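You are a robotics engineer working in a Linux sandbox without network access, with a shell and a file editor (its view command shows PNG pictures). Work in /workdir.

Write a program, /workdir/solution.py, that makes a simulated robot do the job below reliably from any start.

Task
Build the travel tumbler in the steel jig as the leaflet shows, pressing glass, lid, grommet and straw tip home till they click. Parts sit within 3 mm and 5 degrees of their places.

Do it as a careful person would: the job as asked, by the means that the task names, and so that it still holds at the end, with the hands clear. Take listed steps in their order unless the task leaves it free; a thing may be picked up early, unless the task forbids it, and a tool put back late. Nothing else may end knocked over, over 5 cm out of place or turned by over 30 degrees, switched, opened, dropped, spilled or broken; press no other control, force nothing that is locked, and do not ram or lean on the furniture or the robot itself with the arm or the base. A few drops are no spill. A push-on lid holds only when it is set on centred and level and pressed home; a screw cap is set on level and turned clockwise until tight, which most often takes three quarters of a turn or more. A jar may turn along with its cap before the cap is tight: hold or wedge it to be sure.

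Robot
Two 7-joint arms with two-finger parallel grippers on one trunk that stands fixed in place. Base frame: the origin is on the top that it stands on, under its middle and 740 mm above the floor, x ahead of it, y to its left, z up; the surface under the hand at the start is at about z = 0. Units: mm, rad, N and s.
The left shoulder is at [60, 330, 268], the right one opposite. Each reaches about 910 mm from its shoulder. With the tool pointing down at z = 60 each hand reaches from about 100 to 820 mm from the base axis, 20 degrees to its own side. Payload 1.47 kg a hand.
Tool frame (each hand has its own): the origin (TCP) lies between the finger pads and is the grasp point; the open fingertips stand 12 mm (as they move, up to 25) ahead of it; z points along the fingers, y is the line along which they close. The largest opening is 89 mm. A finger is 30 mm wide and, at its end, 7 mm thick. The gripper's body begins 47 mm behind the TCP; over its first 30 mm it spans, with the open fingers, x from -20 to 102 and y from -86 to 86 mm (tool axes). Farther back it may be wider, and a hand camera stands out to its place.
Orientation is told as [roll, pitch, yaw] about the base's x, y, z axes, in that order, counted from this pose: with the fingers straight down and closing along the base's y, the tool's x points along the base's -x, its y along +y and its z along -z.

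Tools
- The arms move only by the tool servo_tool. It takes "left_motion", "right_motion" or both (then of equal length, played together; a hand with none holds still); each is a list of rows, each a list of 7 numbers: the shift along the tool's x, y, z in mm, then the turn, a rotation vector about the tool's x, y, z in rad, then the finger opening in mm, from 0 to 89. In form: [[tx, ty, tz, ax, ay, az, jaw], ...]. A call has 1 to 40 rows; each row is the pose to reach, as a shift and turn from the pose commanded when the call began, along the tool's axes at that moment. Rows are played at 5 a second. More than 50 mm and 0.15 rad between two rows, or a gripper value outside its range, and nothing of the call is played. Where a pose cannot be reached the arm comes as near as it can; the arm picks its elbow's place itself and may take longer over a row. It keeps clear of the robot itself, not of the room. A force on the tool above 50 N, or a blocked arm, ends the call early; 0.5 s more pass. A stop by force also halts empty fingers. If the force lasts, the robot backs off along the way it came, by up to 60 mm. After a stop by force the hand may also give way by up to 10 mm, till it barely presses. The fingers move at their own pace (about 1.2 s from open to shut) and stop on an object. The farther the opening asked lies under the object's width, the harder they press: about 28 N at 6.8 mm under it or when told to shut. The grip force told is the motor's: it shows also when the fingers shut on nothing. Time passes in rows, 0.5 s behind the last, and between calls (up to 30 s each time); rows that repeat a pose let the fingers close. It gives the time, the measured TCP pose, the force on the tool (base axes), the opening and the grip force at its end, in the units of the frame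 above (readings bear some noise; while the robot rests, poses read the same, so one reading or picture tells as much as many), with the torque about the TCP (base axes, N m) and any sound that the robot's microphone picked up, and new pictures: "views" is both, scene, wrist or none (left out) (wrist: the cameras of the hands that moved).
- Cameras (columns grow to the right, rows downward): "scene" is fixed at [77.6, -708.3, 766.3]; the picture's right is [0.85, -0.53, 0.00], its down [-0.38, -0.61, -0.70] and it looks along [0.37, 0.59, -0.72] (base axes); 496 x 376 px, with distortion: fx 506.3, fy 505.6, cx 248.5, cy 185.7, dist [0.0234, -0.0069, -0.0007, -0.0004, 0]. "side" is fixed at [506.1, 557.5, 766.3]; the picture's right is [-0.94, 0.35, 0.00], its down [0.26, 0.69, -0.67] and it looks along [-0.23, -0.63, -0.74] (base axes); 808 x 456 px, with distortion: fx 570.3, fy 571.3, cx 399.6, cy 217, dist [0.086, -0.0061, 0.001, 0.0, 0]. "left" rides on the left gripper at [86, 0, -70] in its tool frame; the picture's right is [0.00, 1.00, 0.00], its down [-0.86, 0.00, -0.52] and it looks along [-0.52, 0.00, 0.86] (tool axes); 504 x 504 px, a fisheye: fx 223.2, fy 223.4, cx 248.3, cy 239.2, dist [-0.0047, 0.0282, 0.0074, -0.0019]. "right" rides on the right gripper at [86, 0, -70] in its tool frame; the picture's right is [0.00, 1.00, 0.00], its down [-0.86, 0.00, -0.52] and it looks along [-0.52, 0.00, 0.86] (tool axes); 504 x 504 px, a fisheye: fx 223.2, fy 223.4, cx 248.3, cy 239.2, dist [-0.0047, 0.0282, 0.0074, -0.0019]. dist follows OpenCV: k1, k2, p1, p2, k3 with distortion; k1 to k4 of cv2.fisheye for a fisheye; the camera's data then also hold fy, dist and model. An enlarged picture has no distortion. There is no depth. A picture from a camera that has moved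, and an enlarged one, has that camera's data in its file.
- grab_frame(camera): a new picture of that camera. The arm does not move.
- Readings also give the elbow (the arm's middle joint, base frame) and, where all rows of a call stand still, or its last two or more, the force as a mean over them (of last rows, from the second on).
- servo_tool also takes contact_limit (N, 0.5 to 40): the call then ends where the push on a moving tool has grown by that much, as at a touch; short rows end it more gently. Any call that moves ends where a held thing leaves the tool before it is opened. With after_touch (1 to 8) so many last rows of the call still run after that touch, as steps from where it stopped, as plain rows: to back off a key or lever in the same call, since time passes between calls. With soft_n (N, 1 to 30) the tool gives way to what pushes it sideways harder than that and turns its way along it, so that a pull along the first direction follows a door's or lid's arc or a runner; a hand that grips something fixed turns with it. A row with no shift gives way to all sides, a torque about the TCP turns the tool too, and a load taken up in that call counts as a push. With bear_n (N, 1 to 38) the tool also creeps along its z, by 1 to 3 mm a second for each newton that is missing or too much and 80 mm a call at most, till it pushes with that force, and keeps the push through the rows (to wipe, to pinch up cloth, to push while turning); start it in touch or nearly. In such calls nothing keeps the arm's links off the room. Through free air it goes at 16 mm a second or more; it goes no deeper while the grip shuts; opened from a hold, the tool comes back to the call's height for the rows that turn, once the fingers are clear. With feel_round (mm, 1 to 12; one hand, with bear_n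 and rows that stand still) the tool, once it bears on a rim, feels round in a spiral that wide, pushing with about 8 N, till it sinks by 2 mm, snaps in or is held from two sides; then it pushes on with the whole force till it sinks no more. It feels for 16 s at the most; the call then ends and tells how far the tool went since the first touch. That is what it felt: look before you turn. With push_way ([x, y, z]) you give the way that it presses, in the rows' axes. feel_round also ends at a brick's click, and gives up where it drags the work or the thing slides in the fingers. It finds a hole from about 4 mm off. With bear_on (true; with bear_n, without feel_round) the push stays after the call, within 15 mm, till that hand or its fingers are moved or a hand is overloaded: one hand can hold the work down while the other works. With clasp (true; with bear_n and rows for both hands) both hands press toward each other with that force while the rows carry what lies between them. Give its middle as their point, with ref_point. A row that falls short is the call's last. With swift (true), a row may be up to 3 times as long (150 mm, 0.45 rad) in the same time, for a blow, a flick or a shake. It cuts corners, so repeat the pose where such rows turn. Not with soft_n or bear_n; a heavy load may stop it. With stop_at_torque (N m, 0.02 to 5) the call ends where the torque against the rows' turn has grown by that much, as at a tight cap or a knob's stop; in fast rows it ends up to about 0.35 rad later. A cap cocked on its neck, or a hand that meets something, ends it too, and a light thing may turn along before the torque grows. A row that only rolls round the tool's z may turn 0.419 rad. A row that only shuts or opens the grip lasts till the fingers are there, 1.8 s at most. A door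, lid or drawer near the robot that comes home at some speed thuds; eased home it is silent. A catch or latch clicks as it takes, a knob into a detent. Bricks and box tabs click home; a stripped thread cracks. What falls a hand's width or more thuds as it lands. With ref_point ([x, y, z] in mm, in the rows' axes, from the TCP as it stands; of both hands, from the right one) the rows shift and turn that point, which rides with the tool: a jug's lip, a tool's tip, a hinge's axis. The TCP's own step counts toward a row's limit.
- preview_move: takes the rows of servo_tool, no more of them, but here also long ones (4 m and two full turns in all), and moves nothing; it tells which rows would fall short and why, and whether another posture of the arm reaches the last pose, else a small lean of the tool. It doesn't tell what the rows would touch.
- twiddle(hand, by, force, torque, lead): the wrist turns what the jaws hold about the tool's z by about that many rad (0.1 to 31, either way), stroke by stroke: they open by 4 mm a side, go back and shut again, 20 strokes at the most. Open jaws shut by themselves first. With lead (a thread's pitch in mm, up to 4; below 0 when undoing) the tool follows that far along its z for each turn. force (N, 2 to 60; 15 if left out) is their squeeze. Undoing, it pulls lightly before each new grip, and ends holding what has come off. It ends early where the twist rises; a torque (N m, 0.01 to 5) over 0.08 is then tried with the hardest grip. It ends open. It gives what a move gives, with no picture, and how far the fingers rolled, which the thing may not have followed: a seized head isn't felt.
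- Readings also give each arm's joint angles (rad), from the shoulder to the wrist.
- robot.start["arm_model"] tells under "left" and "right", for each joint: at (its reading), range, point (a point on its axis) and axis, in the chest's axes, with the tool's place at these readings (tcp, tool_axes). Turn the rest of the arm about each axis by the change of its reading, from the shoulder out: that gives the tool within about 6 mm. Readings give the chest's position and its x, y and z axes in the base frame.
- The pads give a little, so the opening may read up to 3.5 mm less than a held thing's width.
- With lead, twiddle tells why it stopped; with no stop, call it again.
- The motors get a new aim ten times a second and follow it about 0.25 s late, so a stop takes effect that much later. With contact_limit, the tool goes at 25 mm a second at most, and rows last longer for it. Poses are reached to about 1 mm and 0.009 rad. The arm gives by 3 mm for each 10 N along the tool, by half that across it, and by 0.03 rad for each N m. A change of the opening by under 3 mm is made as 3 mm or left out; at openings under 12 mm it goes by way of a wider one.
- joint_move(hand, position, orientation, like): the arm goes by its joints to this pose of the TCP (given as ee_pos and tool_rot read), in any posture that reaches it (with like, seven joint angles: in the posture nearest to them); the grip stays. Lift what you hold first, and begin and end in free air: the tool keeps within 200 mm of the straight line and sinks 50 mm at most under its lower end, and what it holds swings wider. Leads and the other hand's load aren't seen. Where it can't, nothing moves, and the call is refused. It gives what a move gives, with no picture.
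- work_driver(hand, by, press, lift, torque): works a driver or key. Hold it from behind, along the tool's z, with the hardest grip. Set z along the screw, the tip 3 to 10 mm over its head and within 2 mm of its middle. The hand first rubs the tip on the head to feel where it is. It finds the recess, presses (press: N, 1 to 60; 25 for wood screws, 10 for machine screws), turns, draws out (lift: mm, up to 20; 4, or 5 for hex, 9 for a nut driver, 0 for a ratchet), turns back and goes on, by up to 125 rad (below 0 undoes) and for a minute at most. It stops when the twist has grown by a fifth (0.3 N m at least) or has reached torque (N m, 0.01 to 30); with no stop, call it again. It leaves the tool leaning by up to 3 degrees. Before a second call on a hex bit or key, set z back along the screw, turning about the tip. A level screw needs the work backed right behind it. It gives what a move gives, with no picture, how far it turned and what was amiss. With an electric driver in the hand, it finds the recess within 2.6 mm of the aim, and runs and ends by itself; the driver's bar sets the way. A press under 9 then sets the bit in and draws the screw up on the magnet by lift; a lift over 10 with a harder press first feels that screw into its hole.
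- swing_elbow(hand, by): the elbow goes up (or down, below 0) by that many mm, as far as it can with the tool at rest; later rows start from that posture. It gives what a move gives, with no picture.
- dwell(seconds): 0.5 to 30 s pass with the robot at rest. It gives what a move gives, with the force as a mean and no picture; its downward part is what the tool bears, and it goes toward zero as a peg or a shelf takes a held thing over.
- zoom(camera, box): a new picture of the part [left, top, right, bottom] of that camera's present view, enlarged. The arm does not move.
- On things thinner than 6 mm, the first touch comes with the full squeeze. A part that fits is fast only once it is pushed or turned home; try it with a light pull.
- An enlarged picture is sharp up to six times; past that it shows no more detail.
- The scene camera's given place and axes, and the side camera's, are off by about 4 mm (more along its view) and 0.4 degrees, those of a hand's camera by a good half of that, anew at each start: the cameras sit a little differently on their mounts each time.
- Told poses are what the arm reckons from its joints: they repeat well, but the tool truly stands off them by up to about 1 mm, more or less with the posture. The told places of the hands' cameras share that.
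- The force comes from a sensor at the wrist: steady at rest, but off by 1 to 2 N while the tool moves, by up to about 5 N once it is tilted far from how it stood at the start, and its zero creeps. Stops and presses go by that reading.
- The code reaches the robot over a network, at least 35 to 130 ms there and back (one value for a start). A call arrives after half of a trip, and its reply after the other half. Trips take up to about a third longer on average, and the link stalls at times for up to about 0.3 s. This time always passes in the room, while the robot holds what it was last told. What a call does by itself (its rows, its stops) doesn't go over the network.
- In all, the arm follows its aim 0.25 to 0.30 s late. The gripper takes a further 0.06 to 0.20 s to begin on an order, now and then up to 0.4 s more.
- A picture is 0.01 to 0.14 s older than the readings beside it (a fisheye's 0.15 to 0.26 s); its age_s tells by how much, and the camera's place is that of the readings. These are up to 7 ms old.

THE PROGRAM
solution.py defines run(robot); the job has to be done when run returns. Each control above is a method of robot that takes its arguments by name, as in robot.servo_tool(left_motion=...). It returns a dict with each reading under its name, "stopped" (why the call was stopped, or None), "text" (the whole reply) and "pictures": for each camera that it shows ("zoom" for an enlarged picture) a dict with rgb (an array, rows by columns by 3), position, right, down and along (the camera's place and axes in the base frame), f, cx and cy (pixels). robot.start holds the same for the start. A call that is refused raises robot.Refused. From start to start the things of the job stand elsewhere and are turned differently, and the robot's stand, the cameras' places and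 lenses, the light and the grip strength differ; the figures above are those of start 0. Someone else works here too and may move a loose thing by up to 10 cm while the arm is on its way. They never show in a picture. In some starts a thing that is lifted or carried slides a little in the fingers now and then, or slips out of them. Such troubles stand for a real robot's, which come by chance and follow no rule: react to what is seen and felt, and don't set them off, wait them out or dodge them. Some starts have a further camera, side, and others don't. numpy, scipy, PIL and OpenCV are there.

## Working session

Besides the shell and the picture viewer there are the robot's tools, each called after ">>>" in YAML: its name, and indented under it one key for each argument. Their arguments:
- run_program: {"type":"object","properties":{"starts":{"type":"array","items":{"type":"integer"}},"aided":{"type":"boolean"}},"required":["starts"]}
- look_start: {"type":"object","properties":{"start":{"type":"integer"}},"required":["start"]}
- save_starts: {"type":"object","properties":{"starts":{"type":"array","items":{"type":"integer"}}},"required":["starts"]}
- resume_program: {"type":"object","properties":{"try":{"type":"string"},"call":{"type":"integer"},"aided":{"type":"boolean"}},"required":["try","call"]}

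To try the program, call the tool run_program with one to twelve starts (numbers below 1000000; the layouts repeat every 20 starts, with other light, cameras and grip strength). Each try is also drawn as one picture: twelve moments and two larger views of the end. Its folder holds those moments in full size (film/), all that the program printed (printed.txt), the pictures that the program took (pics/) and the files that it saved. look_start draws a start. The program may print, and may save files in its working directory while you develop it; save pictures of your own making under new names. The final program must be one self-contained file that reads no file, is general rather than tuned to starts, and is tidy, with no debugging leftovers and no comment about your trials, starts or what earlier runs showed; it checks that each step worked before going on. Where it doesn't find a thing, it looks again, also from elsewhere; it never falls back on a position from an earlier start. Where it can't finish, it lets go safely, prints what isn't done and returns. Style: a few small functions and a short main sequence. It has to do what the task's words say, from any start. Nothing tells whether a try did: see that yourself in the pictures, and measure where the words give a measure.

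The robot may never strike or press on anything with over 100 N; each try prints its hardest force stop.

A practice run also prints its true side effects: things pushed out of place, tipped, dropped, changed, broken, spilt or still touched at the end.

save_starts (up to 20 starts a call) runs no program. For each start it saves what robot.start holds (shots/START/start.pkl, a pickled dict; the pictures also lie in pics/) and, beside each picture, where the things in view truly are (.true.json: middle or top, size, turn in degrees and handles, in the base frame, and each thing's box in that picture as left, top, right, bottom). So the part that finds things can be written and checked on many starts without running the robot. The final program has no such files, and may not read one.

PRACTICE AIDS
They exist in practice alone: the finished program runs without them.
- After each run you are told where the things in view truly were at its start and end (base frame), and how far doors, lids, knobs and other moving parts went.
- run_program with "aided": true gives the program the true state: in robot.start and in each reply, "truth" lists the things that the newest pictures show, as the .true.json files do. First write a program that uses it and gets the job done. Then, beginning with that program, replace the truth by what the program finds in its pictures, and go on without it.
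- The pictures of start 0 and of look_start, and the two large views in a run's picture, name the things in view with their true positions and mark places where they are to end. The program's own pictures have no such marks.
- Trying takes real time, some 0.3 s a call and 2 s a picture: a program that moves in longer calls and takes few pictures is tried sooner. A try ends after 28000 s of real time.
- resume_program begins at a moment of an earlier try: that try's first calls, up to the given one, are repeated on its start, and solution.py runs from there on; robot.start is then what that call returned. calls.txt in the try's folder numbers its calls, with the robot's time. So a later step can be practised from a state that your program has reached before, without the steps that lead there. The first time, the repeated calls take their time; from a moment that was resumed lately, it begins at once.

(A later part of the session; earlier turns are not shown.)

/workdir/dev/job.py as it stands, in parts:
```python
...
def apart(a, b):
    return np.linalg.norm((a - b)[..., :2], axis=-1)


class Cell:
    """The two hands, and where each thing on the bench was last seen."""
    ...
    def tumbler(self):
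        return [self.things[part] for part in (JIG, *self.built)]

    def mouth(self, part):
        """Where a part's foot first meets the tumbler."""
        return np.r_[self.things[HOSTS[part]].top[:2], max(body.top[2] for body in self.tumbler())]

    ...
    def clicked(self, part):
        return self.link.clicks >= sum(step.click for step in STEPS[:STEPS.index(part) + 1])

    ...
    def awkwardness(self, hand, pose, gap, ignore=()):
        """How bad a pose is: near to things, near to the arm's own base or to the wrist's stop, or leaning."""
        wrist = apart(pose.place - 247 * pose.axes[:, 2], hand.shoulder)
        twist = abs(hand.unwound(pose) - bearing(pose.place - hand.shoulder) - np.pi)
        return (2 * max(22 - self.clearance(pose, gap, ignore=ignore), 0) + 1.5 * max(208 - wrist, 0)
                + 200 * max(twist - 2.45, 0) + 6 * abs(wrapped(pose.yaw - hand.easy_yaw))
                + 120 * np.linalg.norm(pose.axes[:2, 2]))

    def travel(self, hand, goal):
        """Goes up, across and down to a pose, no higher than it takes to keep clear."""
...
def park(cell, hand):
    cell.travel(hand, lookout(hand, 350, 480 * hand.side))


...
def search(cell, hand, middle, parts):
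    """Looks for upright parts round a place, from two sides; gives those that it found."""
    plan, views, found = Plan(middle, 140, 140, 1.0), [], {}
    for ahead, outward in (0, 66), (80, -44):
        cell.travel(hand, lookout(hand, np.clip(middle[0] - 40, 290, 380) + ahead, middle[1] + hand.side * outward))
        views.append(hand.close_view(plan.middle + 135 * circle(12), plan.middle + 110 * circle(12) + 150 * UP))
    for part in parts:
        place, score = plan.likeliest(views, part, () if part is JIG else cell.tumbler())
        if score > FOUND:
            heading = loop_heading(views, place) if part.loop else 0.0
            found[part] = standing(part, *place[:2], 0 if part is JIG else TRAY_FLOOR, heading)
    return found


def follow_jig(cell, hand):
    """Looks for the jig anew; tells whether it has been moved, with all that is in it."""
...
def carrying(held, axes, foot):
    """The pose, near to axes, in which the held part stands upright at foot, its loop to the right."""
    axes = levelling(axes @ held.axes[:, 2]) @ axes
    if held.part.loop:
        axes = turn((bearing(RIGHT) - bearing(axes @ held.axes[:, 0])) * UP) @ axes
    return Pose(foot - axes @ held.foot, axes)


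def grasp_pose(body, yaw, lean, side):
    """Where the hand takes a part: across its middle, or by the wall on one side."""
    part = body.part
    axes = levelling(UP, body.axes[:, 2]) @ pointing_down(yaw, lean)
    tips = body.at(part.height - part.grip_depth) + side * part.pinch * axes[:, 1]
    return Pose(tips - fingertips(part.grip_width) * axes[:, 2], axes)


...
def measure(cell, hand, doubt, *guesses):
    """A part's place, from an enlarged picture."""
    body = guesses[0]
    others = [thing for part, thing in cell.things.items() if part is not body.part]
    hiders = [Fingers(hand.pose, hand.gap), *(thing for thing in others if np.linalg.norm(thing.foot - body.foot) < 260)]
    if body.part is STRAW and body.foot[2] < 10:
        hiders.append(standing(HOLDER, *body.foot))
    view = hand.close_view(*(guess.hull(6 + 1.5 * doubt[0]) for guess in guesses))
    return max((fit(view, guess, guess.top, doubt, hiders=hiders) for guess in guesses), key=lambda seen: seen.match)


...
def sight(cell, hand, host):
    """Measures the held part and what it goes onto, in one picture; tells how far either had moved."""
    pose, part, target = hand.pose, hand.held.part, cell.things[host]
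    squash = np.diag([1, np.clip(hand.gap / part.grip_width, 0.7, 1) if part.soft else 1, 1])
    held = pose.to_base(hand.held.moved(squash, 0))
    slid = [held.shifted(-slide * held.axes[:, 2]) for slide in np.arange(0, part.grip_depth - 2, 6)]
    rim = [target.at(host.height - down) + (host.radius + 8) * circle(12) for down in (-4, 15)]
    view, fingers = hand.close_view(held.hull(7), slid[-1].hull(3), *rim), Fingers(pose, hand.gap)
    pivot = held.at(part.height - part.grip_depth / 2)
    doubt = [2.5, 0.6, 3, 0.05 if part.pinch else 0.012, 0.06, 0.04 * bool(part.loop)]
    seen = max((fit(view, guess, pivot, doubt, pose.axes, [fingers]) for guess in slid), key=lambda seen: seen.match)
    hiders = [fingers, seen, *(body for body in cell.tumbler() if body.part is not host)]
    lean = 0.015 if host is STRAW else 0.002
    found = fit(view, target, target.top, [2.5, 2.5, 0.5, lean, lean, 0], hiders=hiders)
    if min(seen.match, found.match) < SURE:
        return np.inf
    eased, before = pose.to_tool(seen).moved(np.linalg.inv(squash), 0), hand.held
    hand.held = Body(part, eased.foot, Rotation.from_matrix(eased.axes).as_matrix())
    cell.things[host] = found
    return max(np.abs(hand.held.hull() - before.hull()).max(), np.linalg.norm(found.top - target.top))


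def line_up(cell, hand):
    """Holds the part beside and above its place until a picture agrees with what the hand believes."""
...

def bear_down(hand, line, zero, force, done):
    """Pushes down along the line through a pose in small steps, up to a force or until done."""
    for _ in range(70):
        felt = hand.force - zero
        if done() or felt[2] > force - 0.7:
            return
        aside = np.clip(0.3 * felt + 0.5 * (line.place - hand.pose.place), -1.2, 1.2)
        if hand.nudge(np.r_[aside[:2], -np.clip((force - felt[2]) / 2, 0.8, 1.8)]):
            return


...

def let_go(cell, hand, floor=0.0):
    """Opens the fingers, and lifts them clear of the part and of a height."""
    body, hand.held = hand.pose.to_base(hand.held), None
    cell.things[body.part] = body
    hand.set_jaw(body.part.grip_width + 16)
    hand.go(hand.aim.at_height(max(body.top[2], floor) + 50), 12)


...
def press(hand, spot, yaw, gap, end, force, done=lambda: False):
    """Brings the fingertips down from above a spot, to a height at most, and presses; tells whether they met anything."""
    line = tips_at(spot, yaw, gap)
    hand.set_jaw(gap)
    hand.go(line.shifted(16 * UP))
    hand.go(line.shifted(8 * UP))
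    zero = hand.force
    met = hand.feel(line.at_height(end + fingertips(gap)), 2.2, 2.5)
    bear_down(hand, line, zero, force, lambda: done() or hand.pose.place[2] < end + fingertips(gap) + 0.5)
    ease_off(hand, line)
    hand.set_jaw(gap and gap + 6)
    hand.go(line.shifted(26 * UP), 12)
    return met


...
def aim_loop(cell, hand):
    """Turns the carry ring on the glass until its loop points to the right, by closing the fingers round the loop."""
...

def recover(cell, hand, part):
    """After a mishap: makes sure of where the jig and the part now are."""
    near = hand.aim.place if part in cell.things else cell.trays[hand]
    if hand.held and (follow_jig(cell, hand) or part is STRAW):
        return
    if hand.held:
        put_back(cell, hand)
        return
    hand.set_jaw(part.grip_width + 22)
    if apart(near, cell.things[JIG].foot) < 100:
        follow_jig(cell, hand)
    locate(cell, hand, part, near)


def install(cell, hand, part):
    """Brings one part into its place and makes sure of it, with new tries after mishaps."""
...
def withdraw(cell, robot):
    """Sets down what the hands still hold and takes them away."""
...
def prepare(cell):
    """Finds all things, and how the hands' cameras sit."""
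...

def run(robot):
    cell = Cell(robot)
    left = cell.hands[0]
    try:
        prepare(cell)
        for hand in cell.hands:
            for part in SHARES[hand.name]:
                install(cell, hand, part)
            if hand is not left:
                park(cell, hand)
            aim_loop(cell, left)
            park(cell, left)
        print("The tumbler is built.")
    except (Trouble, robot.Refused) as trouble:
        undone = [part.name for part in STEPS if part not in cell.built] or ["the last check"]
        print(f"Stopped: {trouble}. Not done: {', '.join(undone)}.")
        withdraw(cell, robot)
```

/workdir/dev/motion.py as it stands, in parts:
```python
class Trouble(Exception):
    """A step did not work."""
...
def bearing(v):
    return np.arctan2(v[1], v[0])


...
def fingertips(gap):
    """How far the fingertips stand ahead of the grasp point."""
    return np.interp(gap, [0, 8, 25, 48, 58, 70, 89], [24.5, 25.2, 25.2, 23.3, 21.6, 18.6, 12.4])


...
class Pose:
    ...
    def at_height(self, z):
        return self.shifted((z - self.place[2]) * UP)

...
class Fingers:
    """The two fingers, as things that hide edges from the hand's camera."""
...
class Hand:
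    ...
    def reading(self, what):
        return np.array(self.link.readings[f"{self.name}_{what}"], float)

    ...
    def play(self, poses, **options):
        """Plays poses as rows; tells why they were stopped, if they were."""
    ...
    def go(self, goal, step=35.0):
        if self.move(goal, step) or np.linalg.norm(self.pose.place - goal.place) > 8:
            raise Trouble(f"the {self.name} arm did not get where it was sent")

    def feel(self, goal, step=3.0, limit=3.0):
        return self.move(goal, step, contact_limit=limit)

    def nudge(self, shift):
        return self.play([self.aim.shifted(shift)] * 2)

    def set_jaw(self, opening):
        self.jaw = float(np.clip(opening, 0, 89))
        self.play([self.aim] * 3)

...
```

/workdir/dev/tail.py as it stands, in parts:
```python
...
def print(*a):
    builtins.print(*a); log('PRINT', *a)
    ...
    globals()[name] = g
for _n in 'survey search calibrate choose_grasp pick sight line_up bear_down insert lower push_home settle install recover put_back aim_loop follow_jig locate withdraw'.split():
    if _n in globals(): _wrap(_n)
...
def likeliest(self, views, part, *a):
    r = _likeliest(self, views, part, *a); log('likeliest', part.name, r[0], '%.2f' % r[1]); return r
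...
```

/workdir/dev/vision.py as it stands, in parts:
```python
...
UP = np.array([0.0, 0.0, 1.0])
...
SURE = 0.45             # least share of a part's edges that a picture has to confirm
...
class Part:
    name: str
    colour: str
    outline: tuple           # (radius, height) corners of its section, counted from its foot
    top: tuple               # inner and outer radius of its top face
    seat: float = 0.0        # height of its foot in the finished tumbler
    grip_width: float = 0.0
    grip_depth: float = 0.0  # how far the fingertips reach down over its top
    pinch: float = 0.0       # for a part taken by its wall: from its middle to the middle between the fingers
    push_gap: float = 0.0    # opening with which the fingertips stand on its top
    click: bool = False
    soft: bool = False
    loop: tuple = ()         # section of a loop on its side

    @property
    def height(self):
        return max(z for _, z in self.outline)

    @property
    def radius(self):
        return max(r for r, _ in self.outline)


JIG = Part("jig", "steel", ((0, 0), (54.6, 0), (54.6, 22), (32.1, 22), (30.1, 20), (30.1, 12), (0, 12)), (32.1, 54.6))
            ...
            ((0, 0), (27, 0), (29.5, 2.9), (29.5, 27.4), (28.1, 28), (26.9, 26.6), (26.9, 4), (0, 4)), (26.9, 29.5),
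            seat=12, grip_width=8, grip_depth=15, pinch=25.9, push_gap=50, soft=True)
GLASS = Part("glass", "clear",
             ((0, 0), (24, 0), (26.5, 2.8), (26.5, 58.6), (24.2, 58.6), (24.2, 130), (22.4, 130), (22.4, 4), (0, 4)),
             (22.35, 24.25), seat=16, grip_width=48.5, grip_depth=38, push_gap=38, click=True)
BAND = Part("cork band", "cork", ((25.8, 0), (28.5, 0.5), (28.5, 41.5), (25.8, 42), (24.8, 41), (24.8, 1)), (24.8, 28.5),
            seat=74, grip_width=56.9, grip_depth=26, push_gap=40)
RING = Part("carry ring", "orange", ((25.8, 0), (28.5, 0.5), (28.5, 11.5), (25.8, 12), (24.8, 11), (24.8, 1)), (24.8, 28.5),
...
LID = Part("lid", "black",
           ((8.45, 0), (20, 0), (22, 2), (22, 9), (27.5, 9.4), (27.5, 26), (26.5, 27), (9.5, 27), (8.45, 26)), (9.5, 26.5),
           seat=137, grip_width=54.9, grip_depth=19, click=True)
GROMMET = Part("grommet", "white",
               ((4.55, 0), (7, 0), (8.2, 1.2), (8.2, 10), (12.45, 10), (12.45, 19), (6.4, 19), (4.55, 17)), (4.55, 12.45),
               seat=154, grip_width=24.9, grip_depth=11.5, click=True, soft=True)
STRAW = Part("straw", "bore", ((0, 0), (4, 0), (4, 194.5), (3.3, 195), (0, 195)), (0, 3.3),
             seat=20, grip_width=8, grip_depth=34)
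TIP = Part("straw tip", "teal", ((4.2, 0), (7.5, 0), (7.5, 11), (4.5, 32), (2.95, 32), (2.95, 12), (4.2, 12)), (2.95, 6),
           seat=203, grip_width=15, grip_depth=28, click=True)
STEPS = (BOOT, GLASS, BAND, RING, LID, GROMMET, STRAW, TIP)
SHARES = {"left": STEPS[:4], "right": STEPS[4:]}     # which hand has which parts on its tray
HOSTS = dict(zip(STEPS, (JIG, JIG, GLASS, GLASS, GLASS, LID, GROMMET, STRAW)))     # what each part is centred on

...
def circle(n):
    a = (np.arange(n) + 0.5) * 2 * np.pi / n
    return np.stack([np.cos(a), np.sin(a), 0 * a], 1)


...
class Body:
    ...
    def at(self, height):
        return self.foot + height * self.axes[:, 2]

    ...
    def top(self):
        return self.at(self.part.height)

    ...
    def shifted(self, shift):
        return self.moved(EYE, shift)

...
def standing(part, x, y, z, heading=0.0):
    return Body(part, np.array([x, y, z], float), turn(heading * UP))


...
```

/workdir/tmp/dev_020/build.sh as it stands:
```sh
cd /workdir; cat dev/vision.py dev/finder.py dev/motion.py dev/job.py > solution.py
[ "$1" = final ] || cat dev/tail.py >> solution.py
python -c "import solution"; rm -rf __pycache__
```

```bash
cd /workdir && cp -r dev tmp/dev_023 && python - <<'EOF'
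import re
p='dev/vision.py'; s=open(p).read()
s=s.replace("""    push_gap: float = 0.0    # opening with which the fingertips stand on its top
""","""    push_gap: float = 0.0    # opening with which the fingertips stand on its top
    least_depth: float = 2.8  # how far its foot has to be in before the fingers let go
""")
s=s.replace("pinch=25.9, push_gap=50, soft=True)","pinch=25.9, push_gap=50, least_depth=-3, soft=True)")
s=s.replace("grip_depth=38, push_gap=38, click=True)","grip_depth=38, push_gap=38, least_depth=10, click=True)")
s=s.replace("grip_depth=26, push_gap=40)","grip_depth=26, push_gap=40, least_depth=25)")
s=s.replace("grip_depth=19, click=True)","grip_depth=19, least_depth=4, click=True)")
s=s.replace("grip_width=8, grip_depth=34)","grip_width=8, grip_depth=34, least_depth=100)")
s=s.replace("grip_width=15, grip_depth=28, click=True)","grip_width=15, grip_depth=28, least_depth=5, click=True)")
s=s.replace("(JIG, JIG, GLASS, GLASS, GLASS, LID, GROMMET, STRAW)","(JIG, JIG, GLASS, GLASS, GLASS, LID, LID, STRAW)")
open(p,'w').write(s)

p='dev/job.py'; s=open(p).read()
s=s.replace("""        place, score = plan.likeliest(views, part, () if part is JIG else cell.tumbler())
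""","""        place, score = plan.likeliest(views, part, () if part is JIG else cell.others(part))
""")
s=s.replace("""    def mouth(self, part):""","""    def others(self, part):
        return [body for body in self.things.values() if body.part is not part]

    def mouth(self, part):""")
s=s.replace("""    others = [thing for part, thing in cell.things.items() if part is not body.part]
    hiders = [Fingers(hand.pose, hand.gap), *(thing for thing in others if np.linalg.norm(thing.foot - body.foot) < 260)]
""","""    hiders = [Fingers(hand.pose, hand.gap), *(other for other in cell.others(body.part) if apart(other.foot, body.foot) < 220)]
""")
s=s.replace("hand.gap / part.grip_width, 0.7, 1)","hand.gap / part.grip_width, 0.712, 1)")

a=s.index("def bear_down"); b=s.index("def let_go")
s=s[:a]+'''def bear_down(hand, goal, zero, force, done=lambda: False):
    """Pushes straight down toward a pose in small steps, giving way sideways, up to a force or until done."""
    for _ in range(200):
        felt = hand.force - zero
        if done() or felt[2] > force - 0.7 or hand.pose.place[2] < goal.place[2]:
            return
        aside = np.clip(0.3 * felt + 0.5 * (goal.place - hand.pose.place), -1.2, 1.2)
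        if hand.nudge(np.r_[aside[:2], -np.clip((force - felt[2]) / 2, 0.8, 1.8)]):
            return


def ease_off(hand, line):
    hand.play([line.at_height(hand.pose.place[2] + 0.3)] * 2)


def lower(cell, hand, miss, zero):
    """Lowers the held part by touch, till it is seated or the fingers are about to land; tells whether it went in."""
    part, mouth = hand.held.part, cell.mouth(hand.held.part)
    entry = carrying(hand.held, hand.aim.axes, mouth + miss)
    depth = mouth[2] - part.seat
    if part.grip_width / 2 < HOSTS[part].top[1]:
        lowest = entry.place[2] + fingertips(hand.gap) * entry.axes[2, 2] - 15 * abs(entry.axes[2, 0])
        depth = min(depth, lowest - mouth[2])
    hand.go(entry.at_height(hand.aim.place[2]))
    if not any(hand.feel(entry.shifted(above * UP), 5, 2.5) for above in (10, 4)):
        hand.feel(entry.shifted(-(depth + 3) * UP), 2.2, 2.5)
    bear_down(hand, entry.shifted((1.5 - depth) * UP), zero, 3 if part.soft or part.pinch else 7)
    return entry.place[2] - hand.pose.place[2] > part.least_depth or part.click and cell.clicked(part)


def insert(cell, hand):
    """Puts the held part into its place and lets go of it."""
    part = hand.held.part
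    for miss in (0, 0, *(1.3 * circle(4))):
        line_up(cell, hand)
        zero, axes = hand.force, hand.aim.axes
        if lower(cell, hand, miss, zero):
            break
        hand.go(hand.aim.shifted(14 * UP))
    else:
        raise Trouble(f"the {part.name} does not go in")
    home = carrying(hand.held, axes, np.r_[cell.things[LID if part is TIP else HOSTS[part]].top[:2], part.seat - 5])
    if part.click and not part.soft:
        bear_down(hand, home, zero, 0.85 * float(hand.reading("grip_force")), lambda: cell.clicked(part))
    ease_off(hand, home)
    let_go(cell, hand, cell.mouth(part)[2])


'''+s[b:]
s=s.replace("""    met = hand.feel(line.at_height(end + fingertips(gap)), 2.2, 2.5)
    bear_down(hand, line, zero, force, lambda: done() or hand.pose.place[2] < end + fingertips(gap) + 0.5)
""","""    met = hand.feel(line.at_height(end + fingertips(gap)), 2.2, 2.5)
    bear_down(hand, line.at_height(end + fingertips(gap) + 0.5), zero, force, done)
""")
s=s.replace('''def recover(cell''','''def plumb(cell, hand):
    """Stands the straw upright, as it is free to lean in the grommet, by closing the fingers round its tip."""
    def round_tip(*yaws):
        poses = [grasp_pose(standing(TIP, *cell.things[LID].top[:2], TIP.seat), yaw, 0, 0) for yaw in yaws]
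        return min(poses, key=lambda pose: cell.awkwardness(hand, pose, hand.jaw, (STRAW, TIP)))

    hand.set_jaw(TIP.grip_width + 22)
    for _ in range(5):
        cell.travel(hand, round_tip(hand.aim.yaw).shifted(50 * UP))
        lid, tip = (measure(cell, hand, [2, 2, 0.4, lean, lean, 0], standing(part, *cell.things[part].foot[:2], part.seat))
                    for part, lean in ((LID, 0.003), (TIP, 0.02)))
        if min(lid.match, tip.match) < SURE:
            follow_jig(cell, hand)
            continue
        cell.things.update({LID: lid, TIP: tip})
        if apart(tip.at(16), lid.top) < 1.4:
            return
        pose = round_tip(*bearing(tip.at(16) - lid.top) + np.array([-0.5, 0.5]) * np.pi)
        cell.travel(hand, pose.shifted(50 * UP))
        if not hand.feel(pose, 3, 3):
            hand.set_jaw(TIP.grip_width + 0.3)
            hand.set_jaw(TIP.grip_width + 22)
    raise Trouble("the straw does not stand upright")


def recover(cell''')
a=s.index("def run(robot)")
s=s[:a]+'''def run(robot):
    cell = Cell(robot)
    left, right = cell.hands
    try:
        prepare(cell)
        for part in SHARES["left"]:
            install(cell, left, part)
        aim_loop(cell, left)
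        park(cell, left)
        for part in SHARES["right"]:
            install(cell, right, part)
        plumb(cell, right)
        park(cell, right)
        aim_loop(cell, left)
        print("The tumbler is built.")
    except (Trouble, robot.Refused) as trouble:
        undone = [part.name for part in STEPS if part not in cell.built] or ["the last check"]
        print(f"Stopped: {trouble}. Not done: {', '.join(undone)}.")
    withdraw(cell, robot)
'''
open(p,'w').write(s)
p='dev/tail.py'; s=open(p).read()
s=s.replace("aim_loop follow_jig","aim_loop plumb follow_jig")
open(p,'w').write(s)
EOF
sh dev/build.sh && echo ok
```

```text
ok
```

>>> run_program:
  starts: [30,31,32,33,34,35,36,37,38,39,40,42]
  aided: true

```text
start 30: the program ran to its end; ended at 567 s after 303 calls; force stops 0; side effects: none; picture: runs/024_start30/film.png
truly, at the start (base frame, mm): steel jig middle [287.0, 7.0, 11.0], turned 91.0 degrees; silicone boot middle [289.0, 215.0, 19.0], turned 94.0 degrees; cork band middle [399.0, 222.0, 26.0], turned 94.0 degrees; carry ring middle [284.0, 308.0, 11.0], turned 154.0 degrees; long steel straw middle [406.0, -267.0, 103.0], turned 90.0 degrees; slim tumbler glass middle [393.0, 316.0, 70.0], turned 94.0 degrees; tumbler lid middle [405.0, -175.0, 19.0], turned 90.0 degrees; straw grommet middle [295.0, -175.0, 15.0], turned 90.0 degrees; straw tip middle [296.0, -267.0, 21.0], turned 90.0 degrees; tumbler leaflet middle [600.0, 106.0, 133.0], turned -95.0 degrees; red lid tray middle [350.0, -222.0, 15.0], turned -90.0 degrees; red body tray middle [341.0, 265.0, 7.0], turned -86.0 degrees; tea towel middle [490.0, -499.0, 23.0], its own corners [[623.0, -412.0, 22.0], [606.0, -496.0, 1.0], [393.0, -536.0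, 1.0], [514.0, -472.0, 45.0]], 24% lying open
truly, at the end (base frame, mm): steel jig middle [287.0, 7.0, 11.0], turned 91.0 degrees; silicone boot middle [288.0, 8.0, 26.0], turned 93.0 degrees; cork band middle [288.0, 8.0, 95.0], turned 95.0 degrees; carry ring middle [288.0, -3.0, 122.0], turned -89.0 degrees; long steel straw middle [287.0, 7.0, 118.0], turned 86.0 degrees; slim tumbler glass middle [288.0, 8.0, 81.0], turned 94.0 degrees; tumbler lid middle [288.0, 8.0, 151.0], turned 89.0 degrees; straw grommet middle [288.0, 8.0, 164.0], turned 90.0 degrees; straw tip middle [288.0, 7.0, 219.0], turned 90.0 degrees; tea towel middle [490.0, -499.0, 23.0], its own corners [[623.0, -412.0, 22.0], [606.0, -496.0, 1.0], [393.0, -536.0, 1.0], [514.0, -472.0, 45.0]], 24% lying open; red body tray middle [341.0, 265.0, 7.0], turned -86.0 degrees; red lid tray middle [350.0, -222.0, 15.0], turned -90.0 degrees
The tumbler is built.

start 31: the program ran to its end; ended at 539 s after 293 calls; force stops 0; side effects: none; picture: runs/024_start31/film.png
truly, at the start (base frame, mm): steel jig middle [355.0, 82.0, 11.0], turned 170.0 degrees; silicone boot middle [237.0, 264.0, 19.0], turned 87.0 degrees; cork band middle [347.0, 258.0, 26.0], turned 87.0 degrees; carry ring middle [242.0, 356.0, 11.0], turned 147.0 degrees; long steel straw middle [351.0, -200.0, 103.0], turned 96.0 degrees; slim tumbler glass middle [352.0, 352.0, 70.0], turned 87.0 degrees; tumbler lid middle [340.0, -108.0, 19.0], turned 96.0 degrees; straw grommet middle [231.0, -121.0, 15.0], turned 96.0 degrees; straw tip middle [241.0, -212.0, 21.0], turned 96.0 degrees; tumbler leaflet middle [547.0, 70.0, 133.0], turned -87.0 degrees; red lid tray middle [291.0, -161.0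, 15.0], turned -84.0 degrees; red body tray middle [295.0, 308.0, 7.0], turned -93.0 degrees; tea towel middle [440.0, -449.0, 23.0], its own corners [[573.0, -362.0, 22.0], [556.0, -446.0, 1.0], [343.0, -486.0, 1.0], [463.0, -422.0, 45.0]], 24% lying open
truly, at the end (base frame, mm): steel jig middle [355.0, 82.0, 11.0], turned 170.0 degrees; silicone boot middle [356.0, 82.0, 26.0], turned 117.0 degrees; cork band middle [356.0, 82.0, 95.0], turned 89.0 degrees; carry ring middle [356.0, 72.0, 122.0], turned -90.0 degrees; long steel straw middle [356.0, 83.0, 118.0], turned 97.0 degrees; slim tumbler glass middle [356.0, 82.0, 81.0], turned 87.0 degrees; tumbler lid middle [356.0, 82.0, 151.0], turned 97.0 degrees; straw grommet middle [356.0, 82.0, 164.0], turned 92.0 degrees; straw tip middle [356.0, 83.0, 219.0], turned 96.0 degrees; tea towel middle [440.0, -449.0, 23.0], its own corners [[573.0, -362.0, 22.0], [556.0, -446.0, 1.0], [343.0, -486.0, 1.0], [463.0, -422.0, 45.0]], 24% lying open; red body tray middle [295.0, 308.0, 7.0], turned -93.0 degrees
The tumbler is built.

start 32: the program ran to its end; ended at 580 s after 310 calls; force stops 0; side effects: none; picture: runs/024_start32/film.png
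truly, at the start (base frame, mm): steel jig middle [401.0, -50.0, 11.0], turned -83.0 degrees; silicone boot middle [280.0, 167.0, 19.0], turned 88.0 degrees; cork band middle [390.0, 164.0, 26.0], turned 88.0 degrees; carry ring middle [283.0, 260.0, 11.0], turned 148.0 degrees; long steel straw middle [400.0, -314.0, 103.0], turned 95.0 degrees; slim tumbler glass middle [393.0, 258.0, 70.0], turned 88.0 degrees; tumbler lid middle [392.0, -223.0, 19.0], turned 95.0 degrees; straw grommet middle [283.0, -231.0, 15.0], turned 95.0 degrees; straw tip middle [290.0, -323.0, 21.0], turned 95.0 degrees; tumbler leaflet middle [600.0, -53.0, 133.0], turned -91.0 degrees; red lid tray middle [341.0, -274.0, 15.0], turned -85.0 degrees; tea towel middle [490.0, -549.0, 23.0], its own corners [[623.0, -462.0, 22.0], [606.0, -546.0, 1.0], [393.0, -586.0, 1.0], [513.0, -522.0, 45.0]], 24% lying open; red body tray middle [336.0, 213.0, 7.0], turned -92.0 degrees
truly, at the end (base frame, mm): steel jig middle [401.0, -50.0, 11.0], turned -83.0 degrees; silicone boot middle [401.0, -50.0, 26.0], turned 80.0 degrees; cork band middle [401.0, -50.0, 95.0], turned 93.0 degrees; carry ring middle [402.0, -62.0, 122.0], turned -88.0 degrees; long steel straw middle [402.0, -50.0, 118.0], turned 94.0 degrees; slim tumbler glass middle [401.0, -50.0, 81.0], turned 88.0 degrees; tumbler lid middle [402.0, -50.0, 151.0], turned 134.0 degrees; straw grommet middle [402.0, -50.0, 164.0], turned 91.0 degrees; straw tip middle [402.0, -50.0, 220.0], turned 91.0 degrees; tea towel middle [490.0, -549.0, 23.0], its own corners [[623.0, -462.0, 22.0], [606.0, -546.0, 1.0], [393.0, -586.0, 1.0], [513.0, -522.0, 45.0]], 24% lying open; red lid tray middle [342.0, -274.0, 15.0], turned -85.0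 degrees; red body tray middle [336.0, 213.0, 7.0], turned -92.0 degrees
Trying again: the lid is not where it was
The tumbler is built.

start 33: the program ran to its end; ended at 539 s after 291 calls; force stops 0; side effects: none; picture: runs/024_start33/film.png
truly, at the start (base frame, mm): steel jig middle [358.0, 62.0, 11.0], turned 75.0 degrees; silicone boot middle [273.0, 249.0, 19.0], turned 85.0 degrees; cork band middle [382.0, 238.0, 26.0], turned 85.0 degrees; carry ring middle [281.0, 341.0, 11.0], turned 145.0 degrees; long steel straw middle [388.0, -281.0, 103.0], turned 83.0 degrees; slim tumbler glass middle [391.0, 332.0, 70.0], turned 85.0 degrees; tumbler lid middle [399.0, -190.0, 19.0], turned 83.0 degrees; straw grommet middle [290.0, -176.0, 15.0], turned 83.0 degrees; straw tip middle [279.0, -268.0, 21.0], turned 83.0 degrees; red lid tray middle [339.0, -230.0, 15.0], turned -97.0 degrees; tumbler leaflet middle [593.0, 21.0, 133.0], turned -87.0 degrees; tea towel middle [490.0, -499.0, 23.0], its own corners [[623.0, -412.0, 22.0], [606.0, -496.0, 1.0], [393.0, -536.0, 1.0], [514.0, -472.0, 45.0]], 24% lying open; red body tray middle [332.0, 290.0, 7.0], turned -95.0 degrees
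truly, at the end (base frame, mm): steel jig middle [358.0, 62.0, 11.0], turned 75.0 degrees; silicone boot middle [358.0, 63.0, 26.0], turned 62.0 degrees; cork band middle [358.0, 63.0, 95.0], turned 78.0 degrees; carry ring middle [359.0, 52.0, 122.0], turned -90.0 degrees; long steel straw middle [358.0, 62.0, 118.0], turned 78.0 degrees; slim tumbler glass middle [358.0, 63.0, 81.0], turned 81.0 degrees; tumbler lid middle [358.0, 63.0, 151.0], turned 78.0 degrees; straw grommet middle [358.0, 63.0, 164.0], turned 90.0 degrees; straw tip middle [358.0, 62.0, 220.0], turned 88.0 degrees; tea towel middle [490.0, -499.0, 23.0], its own corners [[623.0, -412.0, 22.0], [606.0, -496.0, 1.0], [393.0, -536.0, 1.0], [514.0, -472.0, 45.0]], 24% lying open; red body tray middle [332.0, 290.0, 7.0], turned -95.0 degrees; red lid tray middle [339.0, -230.0, 15.0], turned -97.0 degrees
The tumbler is built.

start 34: the program ran to its end; ended at 517 s after 267 calls; force stops 0; side effects: none; picture: runs/024_start34/film.png
truly, at the start (base frame, mm): steel jig middle [260.0, 106.0, 11.0], turned -5.0 degrees; silicone boot middle [276.0, 355.0, 19.0], turned 80.0 degrees; cork band middle [384.0, 336.0, 26.0], turned 80.0 degrees; carry ring middle [292.0, 446.0, 11.0], turned 140.0 degrees; long steel straw middle [405.0, -141.0, 103.0], turned 98.0 degrees; slim tumbler glass middle [400.0, 429.0, 70.0], turned 80.0 degrees; tumbler lid middle [392.0, -50.0, 19.0], turned 98.0 degrees; straw grommet middle [283.0, -66.0, 15.0], turned 98.0 degrees; straw tip middle [296.0, -157.0, 21.0], turned 98.0 degrees; tumbler leaflet middle [612.0, 124.0, 133.0], turned -88.0 degrees; red lid tray middle [345.0, -105.0, 15.0], turned -82.0 degrees; red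 body tray middle [338.0, 392.0, 7.0], turned -100.0 degrees
truly, at the end (base frame, mm): steel jig middle [260.0, 106.0, 11.0], turned -5.0 degrees; silicone boot middle [261.0, 106.0, 26.0], turned 61.0 degrees; cork band middle [261.0, 106.0, 95.0], turned 79.0 degrees; carry ring middle [260.0, 95.0, 122.0], turned -91.0 degrees; long steel straw middle [260.0, 106.0, 118.0], turned 100.0 degrees; slim tumbler glass middle [261.0, 106.0, 81.0], turned 80.0 degrees; tumbler lid middle [261.0, 106.0, 151.0], turned 99.0 degrees; straw grommet middle [261.0, 106.0, 164.0], turned 125.0 degrees; straw tip middle [260.0, 106.0, 219.0], turned 98.0 degrees; red body tray middle [338.0, 392.0, 7.0], turned -100.0 degrees; tea towel middle [490.0, -399.0, 23.0], its own corners [[623.0, -312.0, 22.0], [606.0, -396.0, 1.0], [393.0, -436.0, 1.0], [513.0, -372.0, 45.0]], 24% lying open
The tumbler is built.

start 35: the program ran to its end; ended at 504 s after 269 calls; force stops 0; side effects: none; picture: runs/024_start35/film.png
truly, at the start (base frame, mm): steel jig middle [320.0, 43.0, 11.0], turned 125.0 degrees; silicone boot middle [228.0, 235.0, 19.0], turned 80.0 degrees; cork band middle [336.0, 216.0, 26.0], turned 80.0 degrees; carry ring middle [245.0, 327.0, 11.0], turned 140.0 degrees; long steel straw middle [353.0, -268.0, 103.0], turned 96.0 degrees; slim tumbler glass middle [353.0, 308.0, 70.0], turned 80.0 degrees; tumbler lid middle [343.0, -176.0, 19.0], turned 96.0 degrees; straw grommet middle [233.0, -189.0, 15.0], turned 96.0 degrees; straw tip middle [244.0, -280.0, 21.0], turned 96.0 degrees; tumbler leaflet middle [561.0, 28.0, 133.0], turned -88.0 degrees; red lid tray middle [293.0, -229.0, 15.0], turned -84.0 degrees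; red body tray middle [290.0, 272.0, 7.0], turned -100.0 degrees; tea towel middle [440.0, -499.0, 23.0], its own corners [[573.0, -412.0, 22.0], [556.0, -496.0, 1.0], [343.0, -536.0, 1.0], [464.0, -472.0, 45.0]], 24% lying open
truly, at the end (base frame, mm): steel jig middle [320.0, 43.0, 11.0], turned 125.0 degrees; silicone boot middle [320.0, 44.0, 26.0], turned 64.0 degrees; cork band middle [321.0, 45.0, 95.0], turned 81.0 degrees; carry ring middle [321.0, 33.0, 122.0], turned -88.0 degrees; long steel straw middle [320.0, 43.0, 118.0], turned 96.0 degrees; slim tumbler glass middle [320.0, 44.0, 81.0], turned 80.0 degrees; tumbler lid middle [320.0, 44.0, 151.0], turned 97.0 degrees; straw grommet middle [320.0, 44.0, 164.0], turned 91.0 degrees; straw tip middle [320.0, 44.0, 219.0], turned 112.0 degrees; tea towel middle [440.0, -499.0, 23.0], its own corners [[573.0, -412.0, 22.0], [556.0, -496.0, 1.0], [343.0, -536.0, 1.0], [464.0, -472.0, 45.0]], 24% lying open; red body tray middle [290.0, 272.0, 7.0], turned -100.0 degrees; red lid tray middle [293.0, -229.0, 15.0], turned -84.0 degrees
The tumbler is built.

start 36: the program ran to its end; ended at 578 s after 310 calls; force stops 0; side effects: none; picture: runs/024_start36/film.png
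truly, at the start (base frame, mm): steel jig middle [390.0, 78.0, 11.0], turned 37.0 degrees; silicone boot middle [293.0, 260.0, 19.0], turned 97.0 degrees; cork band middle [402.0, 273.0, 26.0], turned 97.0 degrees; carry ring middle [281.0, 352.0, 11.0], turned 157.0 degrees; long steel straw middle [397.0, -220.0, 103.0], turned 96.0 degrees; slim tumbler glass middle [390.0, 367.0, 70.0], turned 97.0 degrees; tumbler lid middle [388.0, -129.0, 19.0], turned 96.0 degrees; straw grommet middle [278.0, -141.0, 15.0], turned 96.0 degrees; straw tip middle [288.0, -232.0, 21.0], turned 96.0 degrees; tumbler leaflet middle [609.0, 83.0, 133.0], turned -90.0 degrees; red lid tray middle [338.0, -182.0, 15.0], turned -84.0 degrees; red body tray middle [342.0, 313.0, 7.0], turned -83.0 degrees
truly, at the end (base frame, mm): steel jig middle [390.0, 78.0, 11.0], turned 37.0 degrees; silicone boot middle [390.0, 79.0, 26.0], turned 99.0 degrees; cork band middle [391.0, 79.0, 95.0], turned 99.0 degrees; carry ring middle [390.0, 67.0, 122.0], turned -92.0 degrees; long steel straw middle [390.0, 79.0, 118.0], turned 102.0 degrees; slim tumbler glass middle [390.0, 79.0, 81.0], turned 97.0 degrees; tumbler lid middle [390.0, 79.0, 151.0], turned 96.0 degrees; straw grommet middle [390.0, 79.0, 164.0], turned 95.0 degrees; straw tip middle [390.0, 79.0, 219.0], turned 96.0 degrees; tea towel middle [490.0, -449.0, 23.0], its own corners [[623.0, -362.0, 22.0], [606.0, -446.0, 1.0], [393.0, -486.0, 1.0], [513.0, -422.0, 45.0]], 24% lying open; red body tray middle [342.0, 313.0, 7.0], turned -83.0 degrees; red lid tray middle [338.0, -182.0, 15.0], turned -84.0 degrees
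Trying again: the cork band is not where it was
The tumbler is built.

start 37: the program ran to its end; ended at 314 s after 159 calls; force stops 0; side effects: none; picture: runs/024_start37/film.png
truly, at the start (base frame, mm): steel jig middle [398.0, -98.0, 11.0], turned 67.0 degrees; silicone boot middle [274.0, 171.0, 19.0], turned 78.0 degrees; cork band middle [382.0, 149.0, 26.0], turned 78.0 degrees; carry ring middle [293.0, 262.0, 11.0], turned 138.0 degrees; long steel straw middle [399.0, -373.0, 103.0], turned 86.0 degrees; slim tumbler glass middle [401.0, 241.0, 70.0], turned 78.0 degrees; tumbler lid middle [407.0, -281.0, 19.0], turned 86.0 degrees; straw grommet middle [297.0, -273.0, 15.0], turned 86.0 degrees; straw tip middle [290.0, -364.0, 21.0], turned 86.0 degrees; tumbler leaflet middle [600.0, -102.0, 133.0], turned -95.0 degrees; red lid tray middle [348.0, -324.0, 15.0], turned -94.0 degrees; red body tray middle [338.0, 206.0, 7.0], turned -102.0 degrees; tea towel middle [490.0, -599.0, 23.0], its own corners [[623.0, -512.0, 22.0], [606.0, -596.0, 1.0], [393.0, -636.0, 1.0], [513.0, -572.0, 45.0]], 24% lying open
truly, at the end (base frame, mm): steel jig middle [398.0, -98.0, 11.0], turned 67.0 degrees; silicone boot middle [398.0, -99.0, 26.0], turned 74.0 degrees; cork band middle [398.0, -99.0, 95.0], turned 79.0 degrees; carry ring middle [398.0, -110.0, 122.0], turned -88.0 degrees; long steel straw middle [399.0, -373.0, 103.0], turned 86.0 degrees; slim tumbler glass middle [398.0, -99.0, 81.0], turned 79.0 degrees; tumbler lid middle [407.0, -281.0, 19.0], turned 86.0 degrees; straw grommet middle [297.0, -273.0, 15.0], turned 86.0 degrees; straw tip middle [290.0, -364.0, 21.0], turned 86.0 degrees; tea towel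 middle [490.0, -599.0, 23.0], its own corners [[623.0, -512.0, 22.0], [606.0, -596.0, 1.0], [393.0, -636.0, 1.0], [513.0, -572.0, 45.0]], 24% lying open; red lid tray middle [348.0, -324.0, 15.0], turned -94.0 degrees; red body tray middle [338.0, 206.0, 7.0], turned -102.0 degrees
Stopped: the left arm did not get where it was sent. Not done: lid, grommet, straw, straw tip.

start 38: the program ran to its end; ended at 607 s after 302 calls; force stops 0; side effects: none; picture: runs/024_start38/film.png
truly, at the start (base frame, mm): steel jig middle [263.0, 37.0, 11.0], turned 78.0 degrees; silicone boot middle [227.0, 267.0, 19.0], turned 82.0 degrees; cork band middle [336.0, 251.0, 26.0], turned 82.0 degrees; carry ring middle [240.0, 359.0, 11.0], turned 142.0 degrees; long steel straw middle [345.0, -232.0, 103.0], turned 86.0 degrees; slim tumbler glass middle [349.0, 344.0, 70.0], turned 82.0 degrees; tumbler lid middle [351.0, -141.0, 19.0], turned 86.0 degrees; straw grommet middle [241.0, -134.0, 15.0], turned 86.0 degrees; straw tip middle [235.0, -225.0, 21.0], turned 86.0 degrees; tumbler leaflet middle [563.0, 107.0, 133.0], turned -91.0 degrees; red lid tray middle [293.0, -184.0, 15.0], turned -94.0 degrees; tea towel middle [440.0, -449.0, 23.0], its own corners [[573.0, -362.0, 22.0], [556.0, -446.0, 1.0], [343.0, -486.0, 1.0], [463.0, -422.0, 45.0]], 24% lying open; red body tray middle [288.0, 305.0, 7.0], turned -98.0 degrees
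truly, at the end (base frame, mm): steel jig middle [263.0, 37.0, 11.0], turned 78.0 degrees; silicone boot middle [263.0, 38.0, 26.0], turned 109.0 degrees; cork band middle [263.0, 37.0, 95.0], turned 81.0 degrees; carry ring middle [262.0, 27.0, 122.0], turned -91.0 degrees; long steel straw middle [262.0, 38.0, 118.0], turned 86.0 degrees; slim tumbler glass middle [263.0, 38.0, 81.0], turned 81.0 degrees; tumbler lid middle [263.0, 38.0, 151.0], turned 86.0 degrees; straw grommet middle [263.0, 38.0, 164.0], turned 90.0 degrees; straw tip middle [262.0, 38.0, 219.0], turned 87.0 degrees; tea towel middle [440.0, -449.0, 23.0], its own corners [[573.0, -362.0, 22.0], [556.0, -446.0, 1.0], [343.0, -486.0, 1.0], [463.0, -422.0, 45.0]], 24% lying open; red body tray middle [288.0, 305.0, 7.0], turned -98.0 degrees; red lid tray middle [293.0, -184.0, 15.0], turned -94.0 degrees
Trying again: the carry ring and its place do not show clearly
Trying again: the grommet is not where it was
The tumbler is built.

start 39: the program ran to its end; ended at 628 s after 333 calls; force stops 0; side effects: none; picture: runs/024_start39/film.png
truly, at the start (base frame, mm): steel jig middle [253.0, 57.0, 11.0], turned 97.0 degrees; silicone boot middle [271.0, 233.0, 19.0], turned 86.0 degrees; cork band middle [380.0, 225.0, 26.0], turned 86.0 degrees; carry ring middle [277.0, 325.0, 11.0], turned 146.0 degrees; long steel straw middle [406.0, -266.0, 103.0], turned 90.0 degrees; slim tumbler glass middle [387.0, 319.0, 70.0], turned 86.0 degrees; tumbler lid middle [405.0, -175.0, 19.0], turned 90.0 degrees; straw grommet middle [295.0, -175.0, 15.0], turned 90.0 degrees; straw tip middle [296.0, -267.0, 21.0], turned 90.0 degrees; red lid tray middle [351.0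, -222.0, 15.0], turned -90.0 degrees; tumbler leaflet middle [615.0, 128.0, 133.0], turned -90.0 degrees; red body tray middle [329.0, 276.0, 7.0], turned -94.0 degrees; tea towel middle [490.0, -499.0, 23.0], its own corners [[623.0, -412.0, 22.0], [606.0, -496.0, 1.0], [393.0, -536.0, 1.0], [514.0, -472.0, 45.0]], 24% lying open
truly, at the end (base frame, mm): steel jig middle [253.0, 57.0, 11.0], turned 97.0 degrees; silicone boot middle [253.0, 58.0, 26.0], turned 55.0 degrees; cork band middle [254.0, 58.0, 95.0], turned 84.0 degrees; carry ring middle [253.0, 47.0, 122.0], turned -91.0 degrees; long steel straw middle [254.0, 58.0, 118.0], turned 97.0 degrees; slim tumbler glass middle [253.0, 58.0, 81.0], turned 85.0 degrees; tumbler lid middle [253.0, 58.0, 151.0], turned 90.0 degrees; straw grommet middle [253.0, 58.0, 164.0], turned 90.0 degrees; straw tip middle [365.0, -106.0, 7.0], turned -52.0 degrees; tea towel middle [490.0, -499.0, 23.0], its own corners [[623.0, -412.0, 22.0], [606.0, -496.0, 1.0], [393.0, -536.0, 1.0], [514.0, -472.0, 45.0]], 24% lying open; red body tray middle [329.0, 276.0, 7.0], turned -94.0 degrees; red lid tray middle [351.0, -222.0, 15.0], turned -90.0 degrees
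Trying again: the boot is not where it was
Trying again: the straw tip slipped out of the fingers
Trying again: the straw tip is not where it was
Trying again: the straw tip is not where it was
Trying again: the straw tip is not where it was
Trying again: the straw tip is not where it was
Trying again: the straw tip is not where it was
Stopped: the straw tip could not be put in its place. Not done: straw tip.

start 40: the program ran to its end; ended at 554 s after 293 calls; force stops 0; side effects: none; picture: runs/024_start40/film.png
truly, at the start (base frame, mm): steel jig middle [343.0, -47.0, 11.0], turned 84.0 degrees; silicone boot middle [262.0, 152.0, 19.0], turned 71.0 degrees; cork band middle [366.0, 116.0, 26.0], turned 71.0 degrees; carry ring middle [292.0, 239.0, 11.0], turned 131.0 degrees; long steel straw middle [385.0, -354.0, 103.0], turned 88.0 degrees; slim tumbler glass middle [396.0, 205.0, 70.0], turned 71.0 degrees; tumbler lid middle [388.0, -262.0, 19.0], turned 88.0 degrees; straw grommet middle [278.0, -259.0, 15.0], turned 88.0 degrees; straw tip middle [275.0, -351.0, 21.0], turned 88.0 degrees; red lid tray middle [332.0, -308.0, 15.0], turned -92.0 degrees; tumbler leaflet middle [590.0, -90.0, 133.0], turned -90.0 degrees; tea towel middle [490.0, -599.0, 23.0], its own corners [[623.0, -512.0, 22.0], [606.0, -596.0, 1.0], [393.0, -636.0, 1.0], [513.0, -572.0, 45.0]], 24% lying open; red body tray middle [329.0, 178.0, 7.0], turned -109.0 degrees
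truly, at the end (base frame, mm): steel jig middle [343.0, -47.0, 11.0], turned 84.0 degrees; silicone boot middle [344.0, -46.0, 26.0], turned 66.0 degrees; cork band middle [344.0, -46.0, 95.0], turned 71.0 degrees; carry ring middle [344.0, -58.0, 122.0], turned -89.0 degrees; long steel straw middle [344.0, -47.0, 118.0], turned 89.0 degrees; slim tumbler glass middle [344.0, -46.0, 81.0], turned 74.0 degrees; tumbler lid middle [344.0, -46.0, 151.0], turned 88.0 degrees; straw grommet middle [344.0, -46.0, 164.0], turned 90.0 degrees; straw tip middle [343.0, -47.0, 219.0], turned 88.0 degrees; tea towel middle [490.0, -599.0, 23.0], its own corners [[623.0, -512.0, 22.0], [606.0, -596.0, 1.0], [393.0, -636.0, 1.0], [513.0, -572.0, 45.0]], 24% lying open; red lid tray middle [332.0, -308.0, 15.0], turned -92.0 degrees; red body tray middle [329.0, 178.0, 7.0], turned -109.0 degrees
The tumbler is built.

start 42: the program ran to its end; ended at 520 s after 278 calls; force stops 0; side effects: none; picture: runs/024_start42/film.png
truly, at the start (base frame, mm): steel jig middle [278.0, 48.0, 11.0], turned -41.0 degrees; silicone boot middle [286.0, 234.0, 19.0], turned 100.0 degrees; cork band middle [394.0, 252.0, 26.0], turned 100.0 degrees; carry ring middle [270.0, 325.0, 11.0], turned 160.0 degrees; long steel straw middle [391.0, -249.0, 103.0], turned 88.0 degrees; slim tumbler glass middle [379.0, 345.0, 70.0], turned 100.0 degrees; tumbler lid middle [393.0, -157.0, 19.0], turned 88.0 degrees; straw grommet middle [283.0, -154.0, 15.0], turned 88.0 degrees; straw tip middle [281.0, -246.0, 21.0], turned 88.0 degrees; tumbler leaflet middle [591.0, 15.0, 133.0], turned -85.0 degrees; red lid tray middle [337.0, -202.0, 15.0], turned -92.0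 degrees; red body tray middle [332.0, 289.0, 7.0], turned -80.0 degrees; tea towel middle [490.0, -499.0, 23.0], its own corners [[623.0, -412.0, 22.0], [606.0, -496.0, 1.0], [393.0, -536.0, 1.0], [514.0, -472.0, 45.0]], 24% lying open
truly, at the end (base frame, mm): steel jig middle [278.0, 48.0, 11.0], turned -41.0 degrees; silicone boot middle [279.0, 48.0, 26.0], turned 100.0 degrees; cork band middle [279.0, 49.0, 95.0], turned 100.0 degrees; carry ring middle [279.0, 37.0, 122.0], turned -90.0 degrees; long steel straw middle [279.0, 48.0, 118.0], turned 89.0 degrees; slim tumbler glass middle [279.0, 48.0, 81.0], turned 100.0 degrees; tumbler lid middle [279.0, 48.0, 151.0], turned 88.0 degrees; straw grommet middle [279.0, 48.0, 164.0], turned 90.0 degrees; straw tip middle [279.0, 48.0, 219.0], turned 88.0 degrees; tea towel middle [490.0, -499.0, 23.0], its own corners [[623.0, -412.0, 22.0], [606.0, -496.0, 1.0], [393.0, -536.0, 1.0], [514.0, -472.0, 45.0]], 24% lying open; red body tray middle [332.0, 289.0, 7.0], turned -80.0 degrees; red lid tray middle [337.0, -202.0, 15.0], turned -92.0 degrees
The tumbler is built.
```

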